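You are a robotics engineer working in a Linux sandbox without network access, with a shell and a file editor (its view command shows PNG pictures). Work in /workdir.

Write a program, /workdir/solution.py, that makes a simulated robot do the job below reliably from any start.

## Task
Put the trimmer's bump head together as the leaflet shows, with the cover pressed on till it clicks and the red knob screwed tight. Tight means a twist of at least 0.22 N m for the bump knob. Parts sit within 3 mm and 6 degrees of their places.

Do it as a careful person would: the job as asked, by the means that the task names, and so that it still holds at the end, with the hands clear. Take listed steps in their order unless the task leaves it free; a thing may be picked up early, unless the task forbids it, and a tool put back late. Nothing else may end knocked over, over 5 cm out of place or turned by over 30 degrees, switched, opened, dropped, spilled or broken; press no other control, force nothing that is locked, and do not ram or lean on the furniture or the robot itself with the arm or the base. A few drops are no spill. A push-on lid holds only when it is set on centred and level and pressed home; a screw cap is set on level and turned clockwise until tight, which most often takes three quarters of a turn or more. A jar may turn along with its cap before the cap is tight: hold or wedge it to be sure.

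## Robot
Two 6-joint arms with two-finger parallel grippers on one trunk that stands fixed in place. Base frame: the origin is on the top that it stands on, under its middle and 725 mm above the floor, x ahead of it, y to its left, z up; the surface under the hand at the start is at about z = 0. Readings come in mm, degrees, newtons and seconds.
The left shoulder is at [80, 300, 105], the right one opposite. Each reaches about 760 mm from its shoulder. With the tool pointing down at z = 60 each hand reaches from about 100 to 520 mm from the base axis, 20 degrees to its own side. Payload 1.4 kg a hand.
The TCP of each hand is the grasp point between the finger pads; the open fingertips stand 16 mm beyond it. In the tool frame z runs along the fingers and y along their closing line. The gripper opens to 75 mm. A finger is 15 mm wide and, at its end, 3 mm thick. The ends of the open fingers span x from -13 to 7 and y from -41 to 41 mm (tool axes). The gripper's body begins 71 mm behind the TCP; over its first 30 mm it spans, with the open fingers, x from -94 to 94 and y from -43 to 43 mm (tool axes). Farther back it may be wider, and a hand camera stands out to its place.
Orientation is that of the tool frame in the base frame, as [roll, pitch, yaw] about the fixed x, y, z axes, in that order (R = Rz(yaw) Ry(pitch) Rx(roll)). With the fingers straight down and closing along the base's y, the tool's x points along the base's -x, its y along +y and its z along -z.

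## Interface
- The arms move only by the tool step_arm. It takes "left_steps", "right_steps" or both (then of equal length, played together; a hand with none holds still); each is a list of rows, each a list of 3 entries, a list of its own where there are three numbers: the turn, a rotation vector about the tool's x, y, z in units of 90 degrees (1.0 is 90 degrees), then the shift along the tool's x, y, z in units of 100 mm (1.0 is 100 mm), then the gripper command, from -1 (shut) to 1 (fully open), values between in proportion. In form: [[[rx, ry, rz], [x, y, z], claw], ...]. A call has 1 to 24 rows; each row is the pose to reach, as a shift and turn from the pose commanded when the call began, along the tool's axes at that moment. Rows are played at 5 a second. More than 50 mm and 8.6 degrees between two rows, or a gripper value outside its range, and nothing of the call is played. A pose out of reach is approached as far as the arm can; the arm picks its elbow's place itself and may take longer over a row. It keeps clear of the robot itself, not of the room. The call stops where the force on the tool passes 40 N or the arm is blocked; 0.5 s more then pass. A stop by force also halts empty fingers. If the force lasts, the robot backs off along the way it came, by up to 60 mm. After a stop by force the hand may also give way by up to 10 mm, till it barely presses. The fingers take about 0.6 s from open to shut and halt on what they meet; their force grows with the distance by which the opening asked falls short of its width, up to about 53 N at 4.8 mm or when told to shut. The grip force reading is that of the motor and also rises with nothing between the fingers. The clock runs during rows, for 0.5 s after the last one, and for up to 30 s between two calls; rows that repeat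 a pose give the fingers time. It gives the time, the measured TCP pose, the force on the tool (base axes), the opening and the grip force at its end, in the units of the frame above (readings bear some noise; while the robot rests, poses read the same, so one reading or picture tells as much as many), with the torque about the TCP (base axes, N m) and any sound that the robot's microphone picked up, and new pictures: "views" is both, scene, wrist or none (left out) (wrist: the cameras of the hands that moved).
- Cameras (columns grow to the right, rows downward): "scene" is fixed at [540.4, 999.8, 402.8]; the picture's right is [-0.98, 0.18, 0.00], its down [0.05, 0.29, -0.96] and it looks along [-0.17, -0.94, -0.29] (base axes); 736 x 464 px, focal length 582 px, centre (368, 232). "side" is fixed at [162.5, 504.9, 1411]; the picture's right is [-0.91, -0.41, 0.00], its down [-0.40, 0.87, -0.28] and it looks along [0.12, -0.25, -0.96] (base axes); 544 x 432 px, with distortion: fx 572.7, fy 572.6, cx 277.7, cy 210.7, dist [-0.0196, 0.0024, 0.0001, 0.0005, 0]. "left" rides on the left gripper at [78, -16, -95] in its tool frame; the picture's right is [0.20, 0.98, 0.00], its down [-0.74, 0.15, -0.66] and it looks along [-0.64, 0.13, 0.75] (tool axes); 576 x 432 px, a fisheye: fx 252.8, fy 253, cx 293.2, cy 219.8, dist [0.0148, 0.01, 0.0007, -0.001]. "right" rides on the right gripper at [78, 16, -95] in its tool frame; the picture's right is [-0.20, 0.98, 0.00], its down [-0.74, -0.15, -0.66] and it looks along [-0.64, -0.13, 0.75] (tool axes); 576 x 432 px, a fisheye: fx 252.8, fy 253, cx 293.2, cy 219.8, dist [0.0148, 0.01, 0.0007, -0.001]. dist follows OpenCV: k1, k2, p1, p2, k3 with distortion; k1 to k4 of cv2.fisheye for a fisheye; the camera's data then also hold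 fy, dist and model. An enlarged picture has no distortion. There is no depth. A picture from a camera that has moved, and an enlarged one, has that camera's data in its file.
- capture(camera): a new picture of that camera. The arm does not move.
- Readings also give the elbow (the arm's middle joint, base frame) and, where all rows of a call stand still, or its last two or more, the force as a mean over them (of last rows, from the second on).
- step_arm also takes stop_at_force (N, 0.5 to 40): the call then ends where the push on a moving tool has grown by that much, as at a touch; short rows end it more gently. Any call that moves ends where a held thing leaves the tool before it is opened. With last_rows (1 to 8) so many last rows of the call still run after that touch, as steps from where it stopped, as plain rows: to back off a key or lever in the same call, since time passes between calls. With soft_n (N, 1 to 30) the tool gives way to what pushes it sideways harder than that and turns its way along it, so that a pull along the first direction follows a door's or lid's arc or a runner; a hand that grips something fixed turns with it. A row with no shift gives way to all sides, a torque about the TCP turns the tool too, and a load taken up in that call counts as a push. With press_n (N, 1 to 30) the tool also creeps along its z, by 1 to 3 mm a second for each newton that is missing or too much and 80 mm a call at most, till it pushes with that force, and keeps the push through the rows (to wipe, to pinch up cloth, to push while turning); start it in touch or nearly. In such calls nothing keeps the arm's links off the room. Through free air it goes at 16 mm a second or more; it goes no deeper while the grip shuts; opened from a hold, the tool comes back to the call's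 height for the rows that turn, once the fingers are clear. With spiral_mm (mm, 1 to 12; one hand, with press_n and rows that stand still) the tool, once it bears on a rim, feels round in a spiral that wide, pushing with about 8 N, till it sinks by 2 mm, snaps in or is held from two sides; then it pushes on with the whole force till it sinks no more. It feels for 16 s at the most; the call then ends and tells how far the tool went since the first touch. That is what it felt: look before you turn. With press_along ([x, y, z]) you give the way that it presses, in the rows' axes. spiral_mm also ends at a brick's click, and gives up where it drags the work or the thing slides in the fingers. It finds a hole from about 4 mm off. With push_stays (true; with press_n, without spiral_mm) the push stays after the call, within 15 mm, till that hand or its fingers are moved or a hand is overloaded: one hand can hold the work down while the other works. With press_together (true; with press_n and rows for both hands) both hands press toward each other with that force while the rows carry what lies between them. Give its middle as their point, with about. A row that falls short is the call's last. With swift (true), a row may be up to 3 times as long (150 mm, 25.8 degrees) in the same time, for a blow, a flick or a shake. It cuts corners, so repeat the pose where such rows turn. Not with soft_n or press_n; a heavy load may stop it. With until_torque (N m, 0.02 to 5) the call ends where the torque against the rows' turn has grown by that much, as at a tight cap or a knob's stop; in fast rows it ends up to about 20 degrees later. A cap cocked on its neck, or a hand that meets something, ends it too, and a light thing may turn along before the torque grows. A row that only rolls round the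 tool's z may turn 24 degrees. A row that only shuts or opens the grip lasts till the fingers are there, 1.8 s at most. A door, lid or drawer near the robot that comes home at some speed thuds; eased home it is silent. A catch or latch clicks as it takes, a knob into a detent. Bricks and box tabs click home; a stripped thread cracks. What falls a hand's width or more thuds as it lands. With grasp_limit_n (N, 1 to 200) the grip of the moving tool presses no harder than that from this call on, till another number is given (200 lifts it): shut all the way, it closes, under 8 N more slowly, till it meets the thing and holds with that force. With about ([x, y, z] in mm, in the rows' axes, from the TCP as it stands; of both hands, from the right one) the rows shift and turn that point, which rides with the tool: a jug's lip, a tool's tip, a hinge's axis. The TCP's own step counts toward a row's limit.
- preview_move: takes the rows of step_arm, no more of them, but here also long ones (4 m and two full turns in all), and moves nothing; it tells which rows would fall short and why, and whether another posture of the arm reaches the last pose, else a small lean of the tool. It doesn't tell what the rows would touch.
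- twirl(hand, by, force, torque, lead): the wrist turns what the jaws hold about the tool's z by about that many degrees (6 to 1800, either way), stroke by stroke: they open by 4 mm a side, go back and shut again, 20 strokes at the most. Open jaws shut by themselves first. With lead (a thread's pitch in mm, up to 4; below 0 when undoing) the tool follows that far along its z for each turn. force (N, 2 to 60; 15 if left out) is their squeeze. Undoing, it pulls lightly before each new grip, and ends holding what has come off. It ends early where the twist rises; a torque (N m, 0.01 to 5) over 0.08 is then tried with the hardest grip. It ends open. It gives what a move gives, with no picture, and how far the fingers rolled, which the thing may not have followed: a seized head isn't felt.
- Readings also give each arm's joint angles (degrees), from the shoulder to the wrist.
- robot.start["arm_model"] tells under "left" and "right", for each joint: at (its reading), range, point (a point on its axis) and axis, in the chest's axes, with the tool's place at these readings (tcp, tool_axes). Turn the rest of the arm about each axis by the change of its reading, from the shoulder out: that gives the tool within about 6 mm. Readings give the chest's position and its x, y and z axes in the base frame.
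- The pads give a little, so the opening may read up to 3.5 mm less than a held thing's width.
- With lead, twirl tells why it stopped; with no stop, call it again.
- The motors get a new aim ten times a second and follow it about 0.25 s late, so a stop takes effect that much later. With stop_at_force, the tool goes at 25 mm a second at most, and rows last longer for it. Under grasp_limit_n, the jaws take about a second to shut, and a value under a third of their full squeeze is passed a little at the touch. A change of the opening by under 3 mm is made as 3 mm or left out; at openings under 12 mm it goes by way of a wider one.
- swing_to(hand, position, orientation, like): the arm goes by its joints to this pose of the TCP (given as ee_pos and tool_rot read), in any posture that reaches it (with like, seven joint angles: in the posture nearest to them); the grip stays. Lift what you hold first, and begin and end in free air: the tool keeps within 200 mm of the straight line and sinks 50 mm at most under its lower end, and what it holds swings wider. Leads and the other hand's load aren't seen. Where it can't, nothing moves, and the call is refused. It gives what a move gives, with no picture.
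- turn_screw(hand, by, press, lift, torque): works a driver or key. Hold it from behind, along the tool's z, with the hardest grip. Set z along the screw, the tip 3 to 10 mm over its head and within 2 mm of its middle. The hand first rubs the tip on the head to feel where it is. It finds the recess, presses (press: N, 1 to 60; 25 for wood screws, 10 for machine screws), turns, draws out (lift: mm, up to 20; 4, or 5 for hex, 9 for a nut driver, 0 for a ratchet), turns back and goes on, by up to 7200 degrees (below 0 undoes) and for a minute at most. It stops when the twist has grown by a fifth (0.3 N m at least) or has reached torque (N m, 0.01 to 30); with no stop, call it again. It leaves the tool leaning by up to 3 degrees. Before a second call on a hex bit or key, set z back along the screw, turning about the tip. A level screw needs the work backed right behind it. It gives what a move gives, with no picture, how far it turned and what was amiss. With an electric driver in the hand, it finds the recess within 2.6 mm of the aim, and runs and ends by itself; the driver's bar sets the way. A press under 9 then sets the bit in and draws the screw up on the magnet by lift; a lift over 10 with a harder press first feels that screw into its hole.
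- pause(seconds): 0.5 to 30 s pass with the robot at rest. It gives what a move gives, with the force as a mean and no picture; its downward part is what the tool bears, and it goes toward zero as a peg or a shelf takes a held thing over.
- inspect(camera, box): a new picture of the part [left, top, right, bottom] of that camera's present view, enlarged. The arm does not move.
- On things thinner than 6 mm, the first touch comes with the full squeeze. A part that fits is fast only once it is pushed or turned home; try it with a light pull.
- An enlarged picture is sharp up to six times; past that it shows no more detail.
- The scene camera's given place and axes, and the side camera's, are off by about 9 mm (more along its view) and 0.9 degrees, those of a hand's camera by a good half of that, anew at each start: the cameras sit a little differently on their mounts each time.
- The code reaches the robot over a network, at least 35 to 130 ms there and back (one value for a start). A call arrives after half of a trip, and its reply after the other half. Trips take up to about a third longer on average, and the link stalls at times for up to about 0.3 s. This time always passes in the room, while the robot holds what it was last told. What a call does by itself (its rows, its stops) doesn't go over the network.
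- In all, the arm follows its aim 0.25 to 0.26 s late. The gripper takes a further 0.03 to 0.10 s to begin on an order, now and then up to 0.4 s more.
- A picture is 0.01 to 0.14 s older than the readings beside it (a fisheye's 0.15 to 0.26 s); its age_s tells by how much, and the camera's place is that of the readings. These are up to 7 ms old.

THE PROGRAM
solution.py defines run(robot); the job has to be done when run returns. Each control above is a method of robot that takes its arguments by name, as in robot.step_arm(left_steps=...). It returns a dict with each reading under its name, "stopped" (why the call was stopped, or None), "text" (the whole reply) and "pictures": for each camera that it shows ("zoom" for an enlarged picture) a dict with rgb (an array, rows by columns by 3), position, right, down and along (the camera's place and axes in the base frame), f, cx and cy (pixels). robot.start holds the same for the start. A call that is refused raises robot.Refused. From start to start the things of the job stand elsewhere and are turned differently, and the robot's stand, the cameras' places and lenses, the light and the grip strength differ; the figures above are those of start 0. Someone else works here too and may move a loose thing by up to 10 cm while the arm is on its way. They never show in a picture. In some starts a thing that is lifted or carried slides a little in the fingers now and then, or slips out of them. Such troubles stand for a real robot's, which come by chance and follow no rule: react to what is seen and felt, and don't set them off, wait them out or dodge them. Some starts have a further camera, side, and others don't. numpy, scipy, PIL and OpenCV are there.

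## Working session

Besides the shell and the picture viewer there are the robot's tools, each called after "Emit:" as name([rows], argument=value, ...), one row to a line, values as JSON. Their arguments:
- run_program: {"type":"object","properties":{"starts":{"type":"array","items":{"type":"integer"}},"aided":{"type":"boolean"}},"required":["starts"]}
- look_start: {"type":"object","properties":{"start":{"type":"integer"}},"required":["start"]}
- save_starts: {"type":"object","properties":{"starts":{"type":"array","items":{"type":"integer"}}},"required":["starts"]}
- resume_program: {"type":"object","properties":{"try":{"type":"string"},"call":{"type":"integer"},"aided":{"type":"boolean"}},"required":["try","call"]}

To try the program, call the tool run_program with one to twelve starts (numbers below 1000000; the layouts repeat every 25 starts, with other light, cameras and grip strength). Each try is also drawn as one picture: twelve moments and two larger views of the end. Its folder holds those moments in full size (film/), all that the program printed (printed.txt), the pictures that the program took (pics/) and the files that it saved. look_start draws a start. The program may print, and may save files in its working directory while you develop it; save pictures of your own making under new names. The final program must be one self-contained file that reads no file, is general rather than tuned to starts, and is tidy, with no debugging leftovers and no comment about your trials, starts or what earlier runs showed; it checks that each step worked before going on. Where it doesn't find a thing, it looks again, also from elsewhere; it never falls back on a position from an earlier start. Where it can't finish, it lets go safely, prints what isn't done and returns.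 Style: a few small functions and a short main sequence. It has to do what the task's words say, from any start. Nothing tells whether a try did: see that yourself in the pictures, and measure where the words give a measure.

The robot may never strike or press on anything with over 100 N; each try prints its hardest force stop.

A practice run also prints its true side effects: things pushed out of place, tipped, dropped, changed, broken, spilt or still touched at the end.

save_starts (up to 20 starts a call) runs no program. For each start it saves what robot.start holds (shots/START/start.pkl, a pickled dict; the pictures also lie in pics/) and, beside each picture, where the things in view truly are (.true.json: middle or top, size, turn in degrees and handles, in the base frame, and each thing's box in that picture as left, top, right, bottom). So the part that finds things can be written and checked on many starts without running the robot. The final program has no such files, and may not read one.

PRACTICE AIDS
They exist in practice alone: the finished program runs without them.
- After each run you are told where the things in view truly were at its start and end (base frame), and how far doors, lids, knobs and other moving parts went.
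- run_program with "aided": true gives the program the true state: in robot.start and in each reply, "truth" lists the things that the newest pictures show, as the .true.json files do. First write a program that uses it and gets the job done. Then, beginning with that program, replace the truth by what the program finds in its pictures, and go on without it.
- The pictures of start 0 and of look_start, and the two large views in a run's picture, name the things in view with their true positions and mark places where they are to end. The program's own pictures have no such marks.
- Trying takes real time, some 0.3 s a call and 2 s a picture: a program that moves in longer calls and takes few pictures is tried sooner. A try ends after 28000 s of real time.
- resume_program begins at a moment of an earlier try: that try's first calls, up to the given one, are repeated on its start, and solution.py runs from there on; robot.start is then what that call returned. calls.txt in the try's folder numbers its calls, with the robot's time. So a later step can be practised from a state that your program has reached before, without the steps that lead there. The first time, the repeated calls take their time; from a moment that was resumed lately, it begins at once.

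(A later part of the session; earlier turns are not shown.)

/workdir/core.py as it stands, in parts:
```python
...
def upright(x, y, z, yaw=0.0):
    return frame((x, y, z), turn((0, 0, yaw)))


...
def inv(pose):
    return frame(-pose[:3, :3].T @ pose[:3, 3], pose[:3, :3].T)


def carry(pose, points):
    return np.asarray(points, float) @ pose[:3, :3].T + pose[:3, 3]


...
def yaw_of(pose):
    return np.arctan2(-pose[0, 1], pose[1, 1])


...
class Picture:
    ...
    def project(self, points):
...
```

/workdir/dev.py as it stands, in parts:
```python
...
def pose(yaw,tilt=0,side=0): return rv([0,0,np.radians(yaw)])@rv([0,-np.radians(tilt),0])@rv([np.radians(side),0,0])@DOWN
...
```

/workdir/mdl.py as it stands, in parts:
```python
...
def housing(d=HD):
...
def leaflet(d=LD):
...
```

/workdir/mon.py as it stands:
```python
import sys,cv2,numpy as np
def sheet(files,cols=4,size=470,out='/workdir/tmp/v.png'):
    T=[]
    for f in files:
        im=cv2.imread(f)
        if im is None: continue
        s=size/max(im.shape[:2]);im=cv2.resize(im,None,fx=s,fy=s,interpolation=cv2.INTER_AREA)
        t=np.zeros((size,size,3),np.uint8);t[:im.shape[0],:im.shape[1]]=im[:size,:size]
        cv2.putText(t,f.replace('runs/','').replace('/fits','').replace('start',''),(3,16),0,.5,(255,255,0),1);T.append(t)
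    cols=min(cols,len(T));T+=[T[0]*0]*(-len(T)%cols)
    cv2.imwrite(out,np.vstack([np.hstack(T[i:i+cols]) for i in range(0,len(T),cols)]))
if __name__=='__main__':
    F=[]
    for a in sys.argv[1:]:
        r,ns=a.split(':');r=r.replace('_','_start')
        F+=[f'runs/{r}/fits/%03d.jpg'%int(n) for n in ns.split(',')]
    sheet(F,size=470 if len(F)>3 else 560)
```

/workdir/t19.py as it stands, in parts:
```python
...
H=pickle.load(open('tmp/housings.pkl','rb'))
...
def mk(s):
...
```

View /workdir/runs/043_start47/film.png

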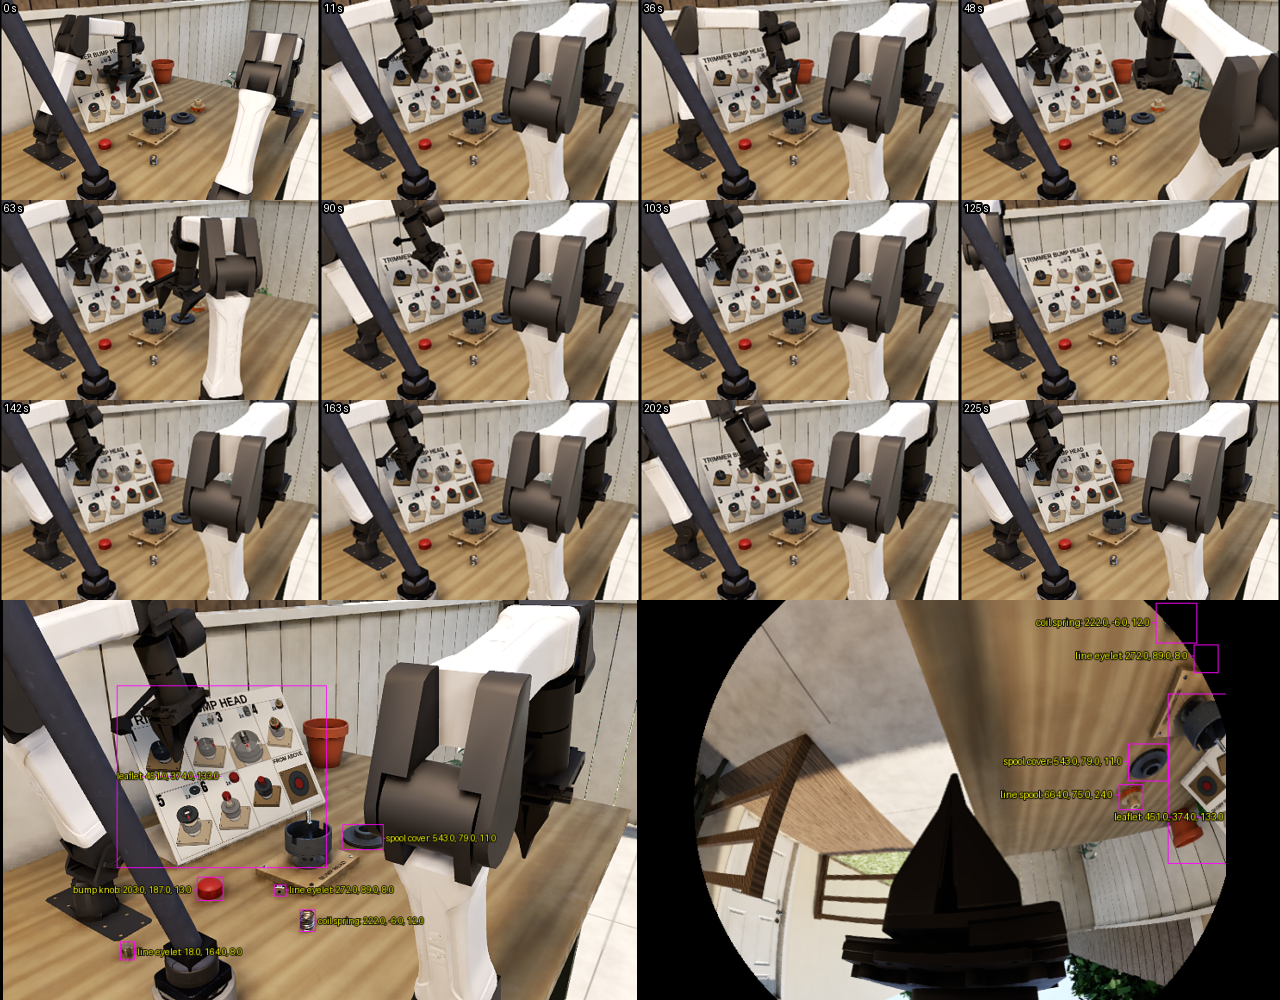

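```bash
cd /workdir; ls runs/043_start47/film shots/22/pics; tail -8 runs/043_start47/calls.txt | cut -c1-260; python3 - <<'E'
import mon,glob
mon.sheet(sorted(glob.glob('shots/22/pics/*.png'))+sorted(glob.glob('runs/043_start47/film/*'))[7:8],cols=3,size=640)
E
```

```text
runs/043_start47/film:
00_0s.png
01_11s.png
02_36s.png
03_48s.png
04_63s.png
05_90s.png
06_103s.png
07_125s.png
08_142s.png
09_163s.png
10_202s.png
11_225s.png

shots/22/pics:
000_left.json
000_left.png
000_left.true.json
000_right.json
000_right.png
000_right.true.json
000_scene.json
000_scene.png
000_scene.true.json
000_side.json
000_side.png
000_side.true.json
135 204.1 s inspect
136 209.5 s step_arm
137 211.9 s step_arm
138 212.0 s capture
139 217.7 s step_arm
140 221.0 s step_arm
141 224.3 s step_arm
142 225.3 s step_arm
```

View /workdir/tmp/v.png

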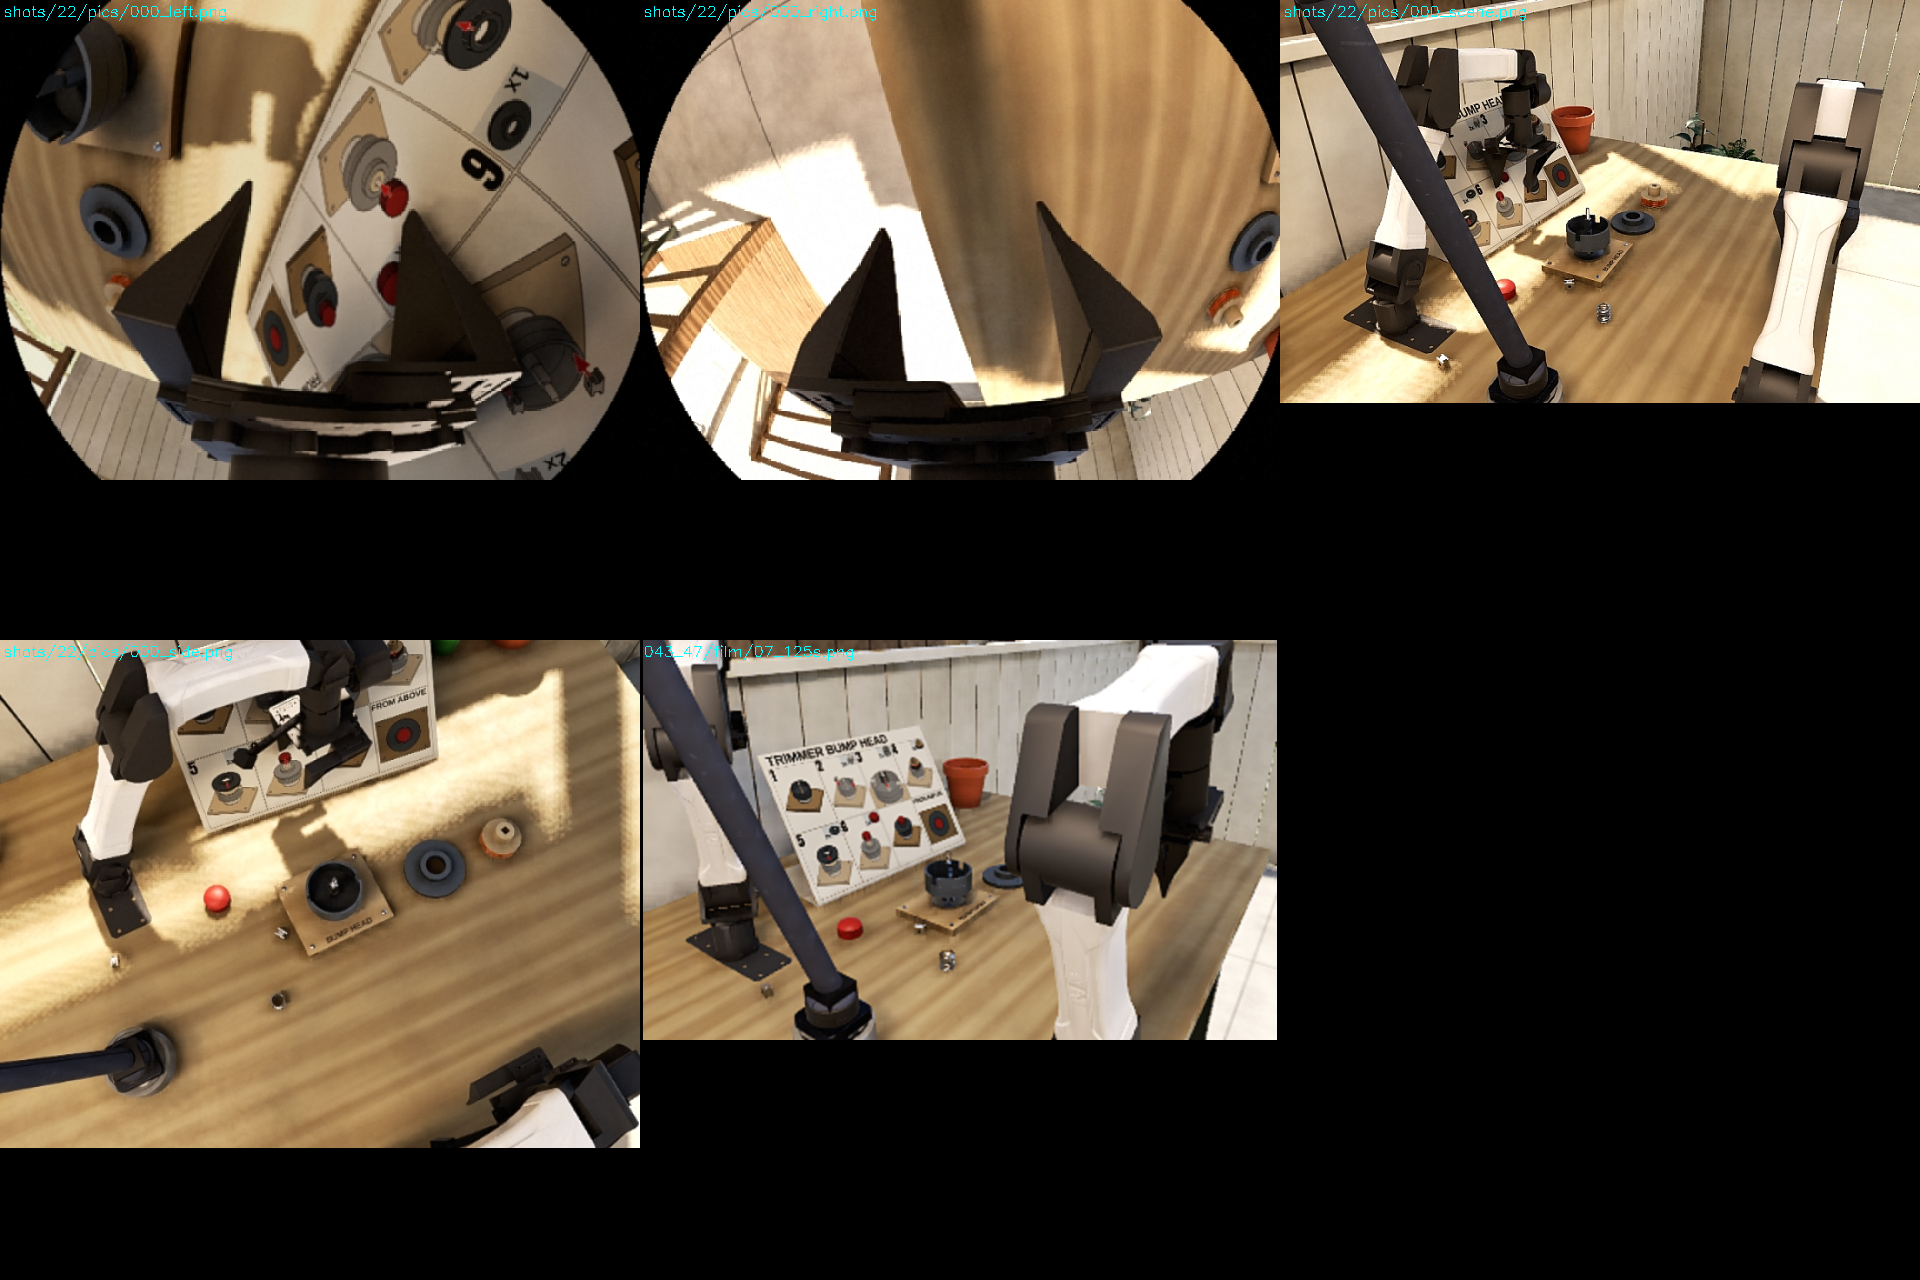

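```bash
cd /workdir; cat > t30.py <<'E'
import pickle,sys,numpy as np,cv2,json,glob
from core import *
import t19
T=[]
for s,cam in ((22,'scene'),(10,'scene'),(6,'scene'),(2,'scene'),(22,'side'),(0,'scene')):
    sc=t19.mk(s);P=sc.robot.start['pictures']
    if cam not in P: continue
    pic=Picture(P[cam]);H=sc.housing.copy()
    if sc.leaflet is not None and carry(inv(H),sc.leaflet[:3,3])[1]<0: H=H@upright(0,0,0,np.pi)
    print(s,H[:3,3].round(),np.degrees(yaw_of(H)).round(),None if sc.leaflet is None else carry(inv(H),sc.leaflet[:3,3]).round())
    im=np.ascontiguousarray(pic.rgb[...,::-1]).copy()
    for (y,z,c) in ((400,0,(0,0,255)),(450,0,(0,255,0)),(400,400,(255,0,0)),(350,400,(255,255,0)),(400,450,(255,0,255))):
        pts=carry(H,[(x,y,z) for x in range(-800,800,25)])
        ok=(pts-pic.pose[:3,3])@pic.pose[:3,2]>50
        for p in pic.project(pts[ok]):
            if abs(p).max()<3000: cv2.circle(im,tuple(p.astype(int)),1,c,-1)
    cv2.imwrite(f'tmp/w{s}{cam}.png',im);T.append(f'tmp/w{s}{cam}.png')
import mon;mon.sheet(T,cols=3,size=640)
E
python3 t30.py
```

```text
22 [375.  97.   0.] -0.0 [ 76. 278.   0.]
10 [ 378. -105.    0.] -180.0 [  0. 306.   0.]
6 [348.  74.   0.] -90.0 [-33. 198.   0.]
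2 [240. 281.   0.] 90.0 None
22 [375.  97.   0.] -0.0 [ 76. 278.   0.]
0 [371. 171.   0.] -134.0 [-125.  319.    0.]
```

View /workdir/tmp/v.png

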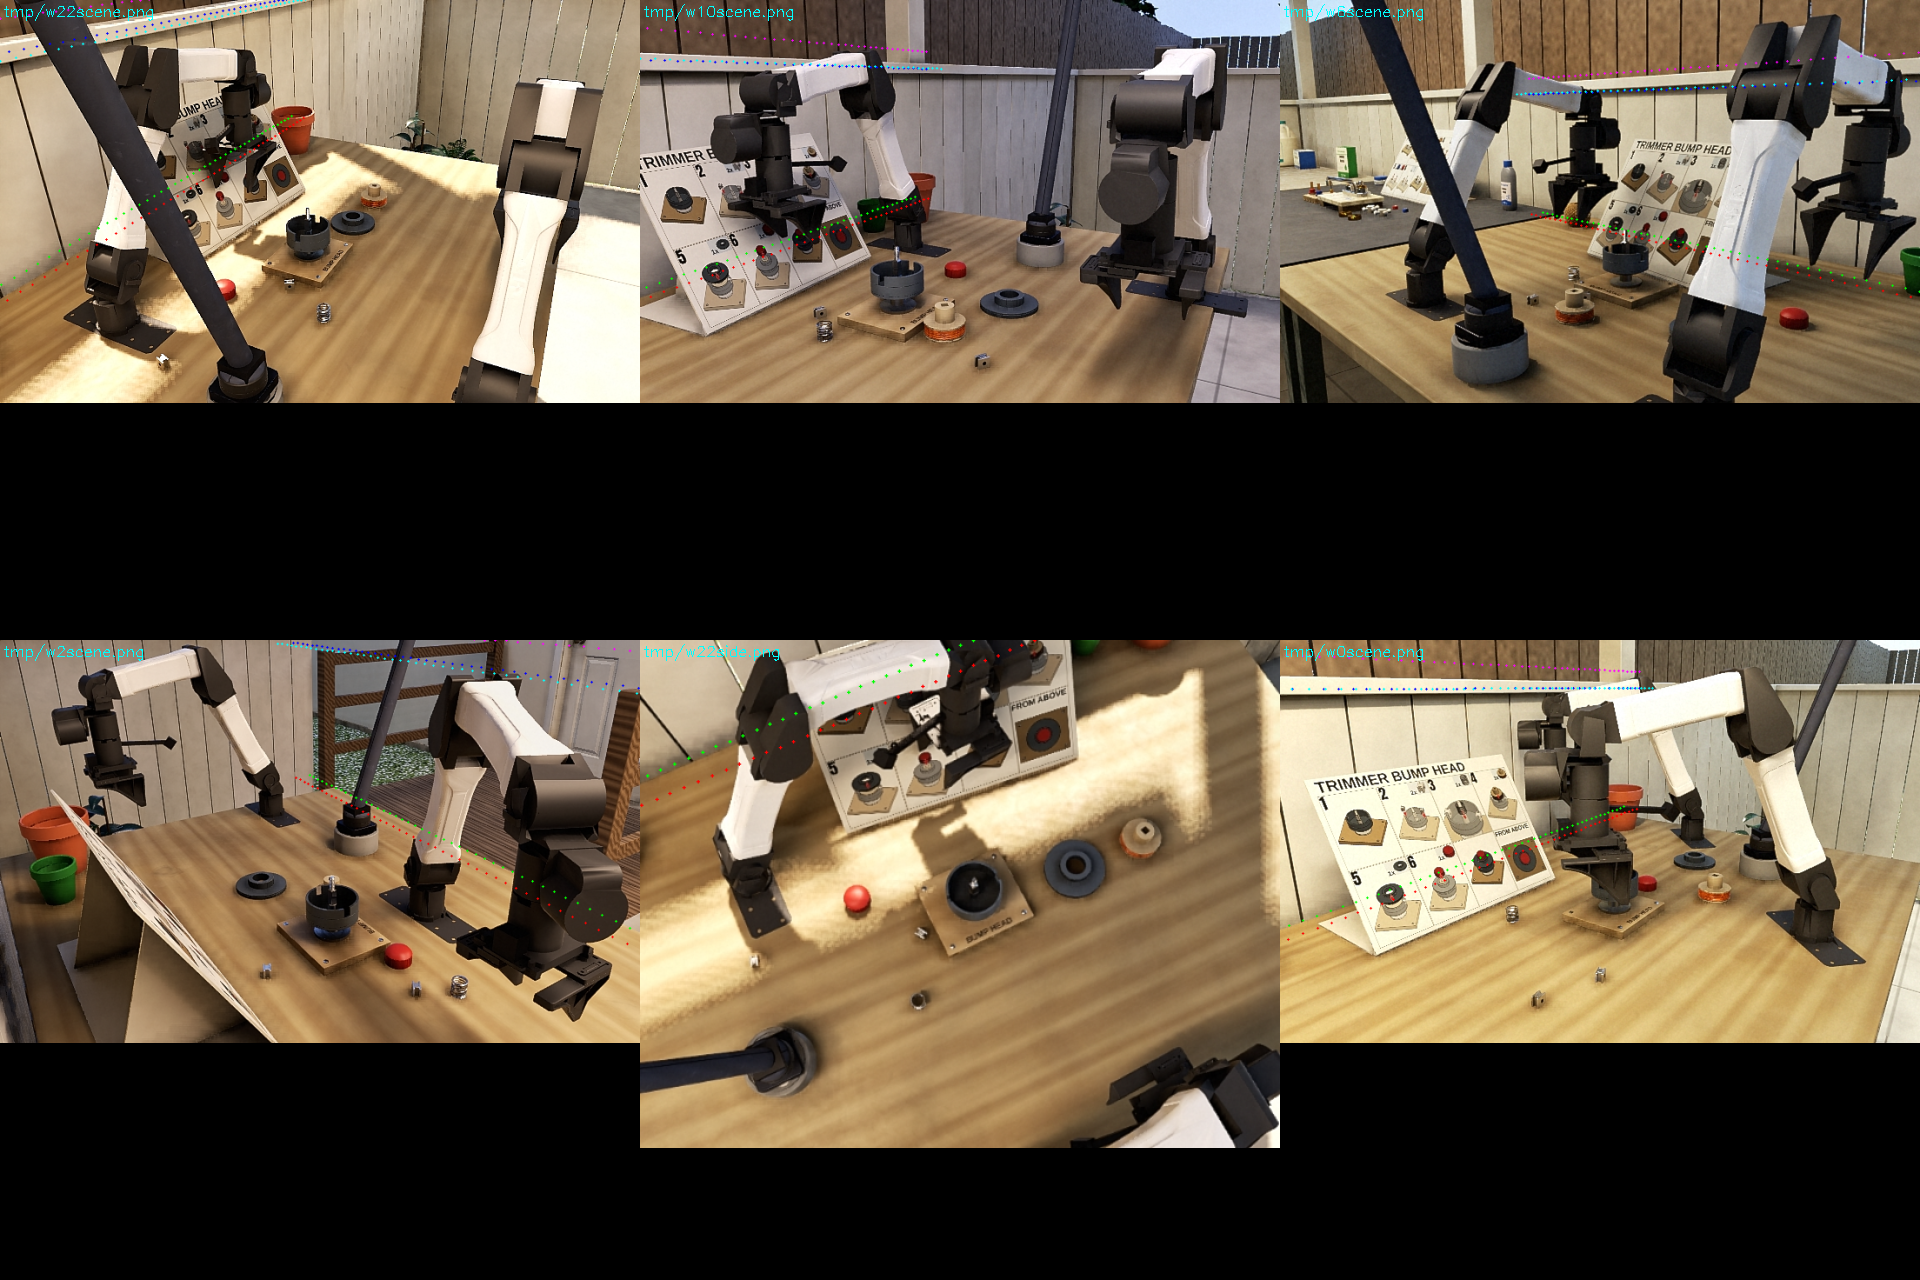

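```bash
cd /workdir; head -62 runs/043_start47/dbg.txt | cut -c1-90 | awk '{$1=$1};1' | cut -d' ' -f1,3-8 | paste - - ; ls runs/043_start47/pics | grep -v json | grep -v zoom | tr '\n' ' '
```

```text
[1] fingers 0.47/1.00 [4.9 1.8 3.6] moved	[2] fingers 0.69/1.00 [-0.2 -4.6 -1.6] moved
[3] housing 0.58/1.00 [361. 99.6 -2.7] moved	[4] housing 0.58/1.00 [365.1 83.5 0.8] moved
[5] housing 0.56/1.00 [375. 103.2 2.2] moved	[6] housing 0.54/1.00 [368.1 100.1 -0.8] moved
[7] housing 0.59/1.00 [370.7 100.7 -0.2] moved	[8] housing 0.57/1.00 [370.8 99.5 -0.9] moved
[9] housing 0.50/1.00 [367.3 105.3 26.5] moved	[10] housing 0.30/1.00 [370.3 105.2 0.7] moved
[11] housing 0.47/1.00 [377.3 101.7 0.8] moved	[12] housing 0.46/1.00 [366.8 103.9 -0.2] moved
[13] housing 0.41/1.00 [371.6 103.8 1.6] moved	[14] housing 0.50/1.00 [371. 102.5 -0.4] moved
[15] leaflet 0.27/1.00 [463.9 377. -0.5] moved	[16] cover 0.38/1.00 [542.6 75.1 3.2] moved
[17] spool 0.07/1.00 [193.3 176.5 -0. ]	[18] spool 0.22/0.94 [507.9 73.6 4.5] moved
[19] knob 0.45/1.00 [204.7 184.7 -0.7] moved	[20] spring 0.40/1.00 [222.7 -9.1 3.6] moved
[20] eyelet 0.20/0.69 [220.2 -10.3 0.4] moved	[21] eyelet 0.00/0.00 [ 20. 129.4 0.
[22] eyelet 0.22/0.28 [469.2 109. -0. ]	[23] eyelet 0.55/1.00 [271.1 85.4 4. ]
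[24] eyelet 0.51/0.14 [472. 124.4 -0.1] moved	[25] eyelet 0.14/0.60 [547. 106.5 0. ]
[26] eyelet 0.08/1.00 [331.8 282.4 0. ]	[27] eyelet 0.00/0.00 [443.7 65. 0. ]
[28] eyelet 0.12/0.83 [244.3 316.1 -0.9] moved	[29] eyelet 0.15/0.75 [257.7 466.3 -0.2] moved
[30] eyelet 0.00/0.00 [ 40.8 168.2 0.	[31] eyelet 0.17/0.68 [ 90.8 218.2 -0.2]
[32] spool 0.07/0.98 [207.9 204.4 -0.3] moved	[33] spool 0.21/0.98 [523.1 105.7 1.5] moved
[34] eyelet 0.00/0.00 [ 27.5 192.1 0.	[35] eyelet 0.60/0.97 [275. 93.9 0.9] moved
[36] eyelet 0.00/0.00 [530.5 82.2 0. ]	[37] eyelet 0.17/0.80 [307. 164.4 0.8] moved
[38] eyelet 0.15/1.00 [229.3 6.7 0.4] moved	[39] eyelet 0.24/0.62 [441.7 160.6 -0.3] moved
[40] eyelet 0.17/0.96 [229.2 6. 0. ]	[41] eyelet 0.11/1.00 [658.5 109.5 0. ]
[42] eyelet 0.11/1.00 [639.4 89.9 0.1] moved	[43] eyelet 0.53/0.37 [217.4 189.7 0.1] moved
[44] eyelet 0.24/0.56 [199.5 201.6 0.3] moved	[45] eyelet 0.46/0.14 [433.9 77.8 -0.1] moved
[46] spool 0.21/1.00 [523.8 37.6 -0.8] moved	[47] eyelet 0.15/0.75 [228.2 -13.4 0.7] moved
[48] eyelet 0.30/0.63 [227.5 -4.3 -0.2] moved	[49] eyelet 0.47/0.75 [275.8 80. 0.1] moved
[50] eyelet 0.17/0.37 [303.7 50.4 -0.3] moved	[51] eyelet 0.03/1.00 [ 124.3 -229.4 -0.
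[52] eyelet 0.11/1.00 [484.9 59.8 0. ]	[53] eyelet 0.00/0.00 [ 125.1 -272. 0.
[54] eyelet 0.07/1.00 [486. 53. 0.6] moved	[55] eyelet 0.15/0.80 [285.1 84.8 -0.3] moved
[56] eyelet 0.04/1.00 [ 51.1 -57. 0.1]	[57] eyelet 0.09/1.00 [520.7 9. -0.1] moved
[58] eyelet 0.09/1.00 [446.1 -16.9 -0.3] moved	[59] eyelet 0.00/0.00 [229. 132.7 0. ]
[60] eyelet 0.10/1.00 [374.8 580.8 -0.4] moved	[61] eyelet 0.00/0.00 [279.8 173.1 0. ]
000_left.png 000_right.png 000_scene.png 000_side.png 014_left.png 018_left.png 021_left.png 033_right.png 037_right.png 041_right.png 054_left.png 075_left.png 094_right.png 114_left.png 126_right.png 132_left.png 136_left.png 140_right.png 146_left.png 151_right.png 156_left.png 162_left.png 
```

```bash
cd /workdir; python3 - <<'E'
import mon
mon.sheet([f'runs/043_start47/fits/%03d.jpg'%n for n in (21,30,34,65,41,68)]+[f'runs/043_start47/pics/{n}.png' for n in ('054_left','075_left','114_left','132_left','146_left','156_left')],cols=4,size=480)
E
```

```text
(no output)
```

View /workdir/tmp/v.png

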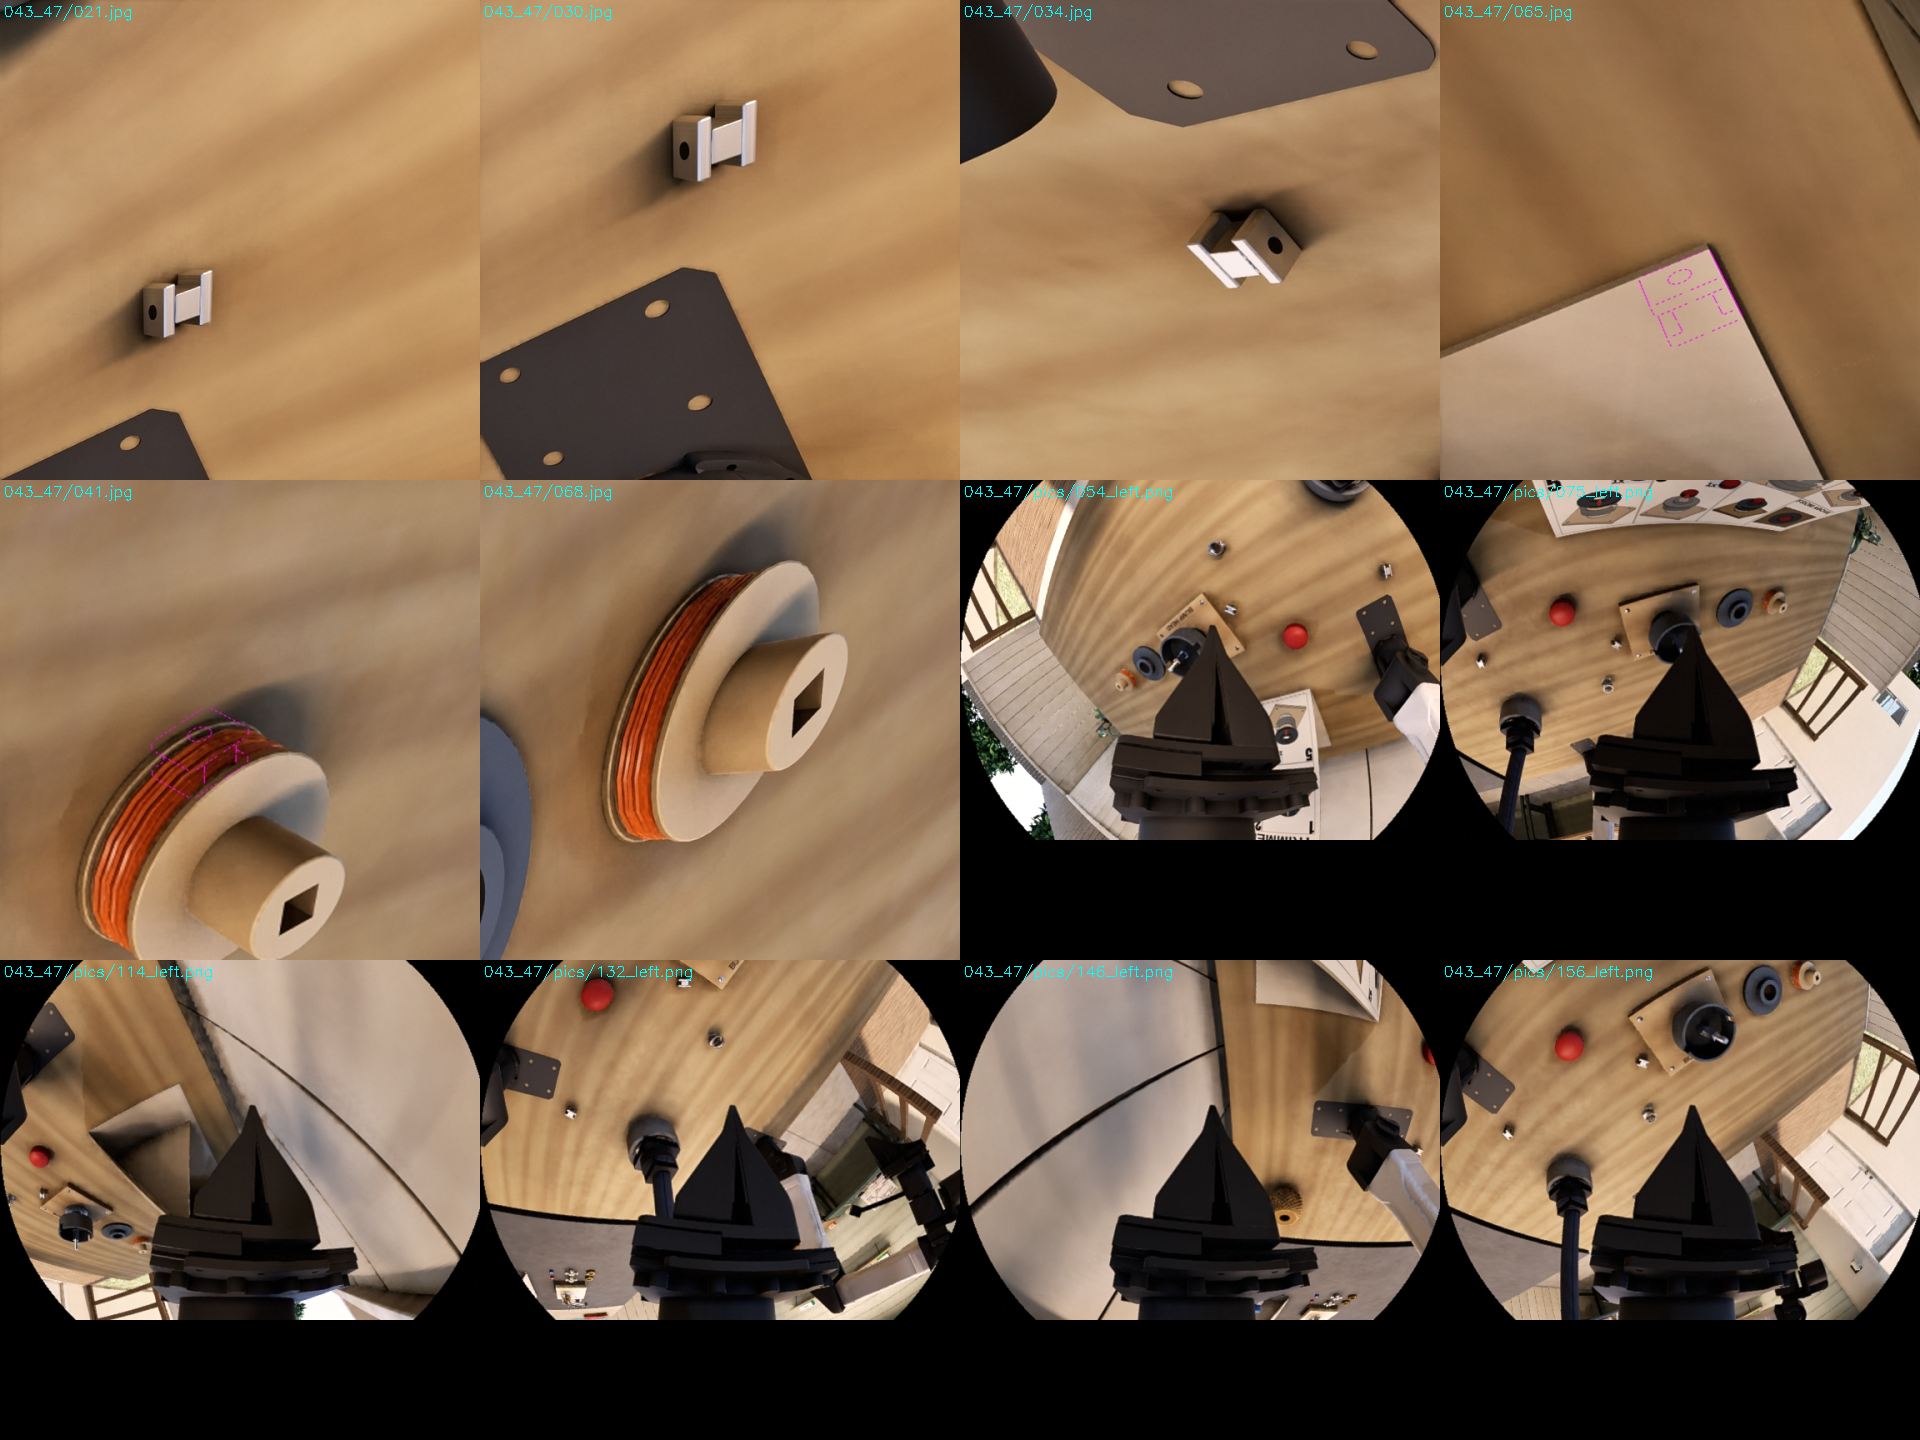

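```bash
cd /workdir; cat > t31.py <<'E'
import re,glob,sys,numpy as np,t19
from core import *
res={}
for d in sorted(glob.glob('runs/%s_start*'%sys.argv[1])):
    s=int(d.split('start')[1]);sc=t19.mk(s%25)
    for l in open(d+'/dbg.txt'):
        if 'saved install0' in l: break
        m=re.match(r'\[(\d+)\] fit (\w+) ([\d.]+)/([\d.]+) \[(.*?)\]',l)
        if not m or m[2] in('housing','fingers','leaflet'): continue
        p=np.array(m[5].split(),float);scr,sh=float(m[3]),float(m[4])
        dist=min([np.linalg.norm(q.pose[:2,3]-p[:2]) for q in sc.parts if q.kind.name==m[2]]+[999])
        if sh>0.65: res.setdefault((m[2],dist<15),[]).append((round(scr*min(1.25*sh,1),2),s,int(m[1])))
for k in sorted(res):
    v=sorted(res[k]);print(k,len(v),v[:8] if k[1] else v[-6:])
ys=[]
for s in range(25):
    sc=t19.mk(s)
    if sc.leaflet is None: continue
    sg=np.sign(carry(inv(sc.housing),sc.leaflet[:3,3])[1]);P=np.array([carry(inv(sc.housing),p.pose[:3,3]) for p in sc.parts])*sg
    ys.append((s,*P[:,:2].min(0).round(),*P[:,:2].max(0).round()))
ys=np.array(ys);print(ys[:,1:].min(0),ys[:,1:].max(0))
E
python3 t31.py 043
```

```text
('cover', np.False_) 1 [(0.14, 34, 16)]
('cover', np.True_) 13 [(0.28, 30, 16), (0.35, 46, 31), (0.36, 30, 47), (0.36, 34, 24), (0.37, 31, 16), (0.38, 33, 44), (0.38, 35, 15), (0.38, 47, 16)]
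('eyelet', np.False_) 56 [(0.2, 46, 29), (0.21, 30, 24), (0.28, 25, 61), (0.32, 25, 62), (0.32, 27, 23), (0.35, 47, 65)]
('eyelet', np.True_) 28 [(0.15, 47, 55), (0.26, 25, 45), (0.28, 46, 19), (0.35, 25, 44), (0.38, 28, 22), (0.38, 29, 26), (0.38, 30, 27), (0.38, 33, 22)]
('knob', np.False_) 3 [(0.08, 30, 34), (0.12, 30, 21), (0.17, 30, 19)]
('knob', np.True_) 12 [(0.31, 25, 17), (0.35, 35, 19), (0.37, 31, 19), (0.39, 30, 49), (0.41, 26, 16), (0.42, 33, 18), (0.44, 28, 24), (0.45, 27, 17)]
('spool', np.False_) 10 [(0.21, 47, 33), (0.21, 47, 46), (0.22, 47, 18), (0.22, 47, 70), (0.23, 47, 67), (0.25, 26, 22)]
('spool', np.True_) 11 [(0.35, 33, 17), (0.36, 29, 17), (0.39, 46, 15), (0.41, 28, 17), (0.42, 30, 18), (0.42, 35, 17), (0.45, 34, 17), (0.46, 27, 15)]
('spring', np.False_) 70 [(0.11, 31, 21), (0.12, 31, 32), (0.13, 31, 20), (0.13, 33, 35), (0.14, 29, 28), (0.15, 33, 37)]
('spring', np.True_) 13 [(0.22, 35, 27), (0.28, 25, 23), (0.29, 26, 17), (0.29, 27, 24), (0.29, 34, 22), (0.3, 30, 59), (0.32, 29, 34), (0.34, 33, 43)]
[-357. -218.  163.   59.] [-57. -31. 415. 259.]
```

```bash
cd /workdir; awk '/move knob/{f=1} f' runs/043_start46/dbg.txt | grep -v "play left\|play right" | cut -c1-150 | awk '/stroke/{n++; if(n%4) next} 1' | head -70
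```

```text
[109] move knob left 41 12.0 True [378.2  93.6 108. ]
[110] fit knob 0.54/1.00 [241.  103.1   0.5] moved [ 0.5  0.  -0.1] [-0.1  0.   0. ]
[111] fit knob 0.50/1.00 [241.  103.1   0.3] moved [-0.  -0.  -0.2] [-0.  0. -0.]
[112] fit knob 0.49/0.84 [241.3 104.1  22.6] moved [ 0.2 -0.2  0.6] [-0.5 -0.   0. ]
[112] held across 0.6 deeper -0.3
[112] saved hover 283 real 910
[113] fit knob 0.50/0.82 [376.1  92.6 135.4] moved [0.1 0.2 0. ] [ 0.1 -0.2  0. ]
[113] held across 0.2 deeper -0.0
[113] fit closed 0.42/0.85 [377.8  93.4  -0.5] moved [-0.5 -0.2 -0.5] [-0.1 -0.1 -0. ]
[114] fit knob 0.50/0.82 [377.7  94.  120.8] moved [-0.1  0.   0.1] [0. 0. 0.]
[114] held across 0.0 deeper -0.2
[114] fit closed 0.41/0.75 [377.5  92.7  -0.6] moved [-0.8 -0.9 -0.6] [-0.2 -0.2  0. ]
[115] fit knob 0.50/0.82 [377.3  92.6 121.3] moved [-0.1  0.1  0.1] [ 0. -0.  0.]
[115] held across 0.0 deeper -0.2
[115] fit closed 0.38/0.75 [376.8  91.8  -0.7] moved [-1.4 -1.8 -0.7] [-0.1 -0.2 -0.1]
[115] slide [  1.1  -0.2 121.8] [-0.2 -0.2 -0. ] lag [1.5 1.4 3.2] False
[116] fit knob 0.46/0.84 [377.9  92.  110.4] moved [-0.2  0.   0. ] [ 0.   0.1 -0. ]
[116] held across 0.1 deeper -0.1
[116] fit closed 0.41/0.68 [377.3  92.3  -0.6] moved [-1.  -1.3 -0.6] [-0.1 -0.2 -0.1]
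[116] slide [  0.3  -1.1 111. ] [ 0.4 -0.2  0. ] lag [0.4 1.6 0.9] False
[117] fit knob 0.45/0.84 [377.3  92.  108.5] moved [-0.3  0.3  0.2] [0.7 0.5 0. ]
[117] held across 0.1 deeper -0.4
[117] fit closed 0.40/0.68 [377.  92.  -1.] moved [-1.3 -1.5 -1. ] [-0.2 -0.1 -0.1]
[117] slide [  0.3  -0.9 109.3] [-0.   0.3 -0. ] lag [ 0.6  1.9 -7. ] True
[117] swing [-60.2  60.2]
[117] stroke 421 True [ 0.1 -1.6 -5. ] [-0.1, 0.39, 0.02] 40.8
[117] stroke 902 True [ 0.1 -1.7 -2.9] [-0.11, -0.07, 0.07] 40.5
[117] stroke 1384 True [ 0.2 -1.6 -2.1] [0.06, 0.38, 0.1] 40.5
[117] stroke 1865 True [-0.2 -1.9 -2.8] [-0.04, 0.09, 0.06] 40.5
[117] wind [0.0, -0.1, 0.2] -2.4910685855921892
[117] wind [-0.05, 0.01, 0.42] -3.9188566425556313
[117] wind [0.07, -0.17, 0.54] -4.552953771535103
[117] wind [0.24, -0.28, 0.61] -5.065959428439361
[117] wind [-0.15, 0.22, 0.73] -5.40182548664565
[118] fit knob 0.43/0.80 [376.   91.5 102.1] moved [ 0.5 -0.7 -0.3] [ 0.3 -0.2  0. ]
[118] held across 0.4 deeper 0.8
[118] fit closed 0.42/0.59 [376.3  91.   -1.1] moved [-1.9 -2.6 -1.1] [-0.2 -0.1 -0.6]
[118] FAILED the knob doesn't screw down tight
[118] saved clear 527 real 1838
[119] fit knob 0.45/1.00 [279.3 150.5  -0.4] moved [ 0.5  1.  -0.4] [-0.   0.1  0. ]
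[119] move knob left 41 12.0 True [378.2  93.6 108. ]
[120] fit knob 0.53/1.00 [280.  151.   -0.5] moved [ 0.6  0.5 -0.1] [0. 0. 0.]
[121] fit knob 0.50/1.00 [279.7 150.4  -0.6] moved [-0.3 -0.5 -0.1] [0. 0. 0.]
[122] fit knob 0.47/0.82 [279.3 152.3  21.7] moved [0.1 0.1 0.6] [ 0.2 -0.1 -0. ]
[122] held across 0.4 deeper -0.3
[122] saved hover 549 real 1879
[123] fit knob 0.50/0.85 [376.4  91.6 134.1] moved [-0.   0.1 -0.1] [ 0.1 -0.2  0. ]
[123] held across 0.1 deeper 0.0
[123] fit closed 0.42/0.85 [377.7  93.   -0.3] moved [-0.6 -0.5 -0.3] [-0.1 -0.2  0. ]
[124] fit knob 0.48/0.85 [378.9  93.7 122.1] moved [-0.1  0.1  0. ] [ 0.1  0.  -0. ]
[124] held across 0.0 deeper -0.1
[124] fit closed 0.40/0.77 [377.5  92.8  -0.5] moved [-0.7 -0.7 -0.5] [-0.2 -0.2 -0. ]
[125] fit knob 0.49/0.86 [376.9  93.8 121.4] moved [-0.3  0.2  0.4] [ 0. -0. -0.]
[125] held across 0.1 deeper -0.5
[125] fit closed 0.39/0.75 [376.8  91.9  -0.8] moved [-1.5 -1.7 -0.8] [-0.1 -0.2 -0.2]
[125] slide [  1.7   0.5 121.8] [-0.3 -0.3 -0. ] lag [-0.3  1.4  3.4] False
[126] fit knob 0.46/0.83 [377.   92.1 111.1] moved [-0.2  0.   0. ] [-0.   0.1 -0. ]
[126] held across 0.1 deeper -0.1
[126] fit closed 0.42/0.68 [376.7  91.4  -0.7] moved [-1.6 -2.2 -0.7] [-0.2 -0.2 -0.2]
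[126] slide [  0.8  -0.3 111.7] [ 0.3  0.1 -0. ] lag [-0.4  1.9  0.5] False
[127] fit knob 0.48/0.83 [377.6  92.3 108.3] moved [-0.3  0.3  0.3] [0.8 0.7 0. ]
[127] held across 0.1 deeper -0.4
[127] fit closed 0.39/0.67 [377.1  92.5  -1. ] moved [-1.1 -1.1 -1. ] [-0.1 -0.1 -0.1]
[127] slide [  0.4  -1.  109.1] [ 0.   0.3 -0. ] lag [-1.2  1.6 -7.2] True
[127] swing [-60.2  68.8]
[127] stroke 60 True [ 0.5  0.6 -5. ] [-0.04, 0.14, 0.02] 40.8
[127] stroke 576 True [ 0.3 -0.3 -2.5] [-0.15, -0.01, -0.01] 40.5
[127] stroke 1091 True [ 0.5 -0.4 -2.3] [-0.14, 0.13, 0.03] 40.2
[127] stroke 1607 True [ 0.7 -0.2 -1.5] [-0.11, 0.22, 0.08] 40.5
[127] stroke 2123 True [ 0.3 -1.  -1. ] [-0.19, -0.15, 0.02] 40.5
```

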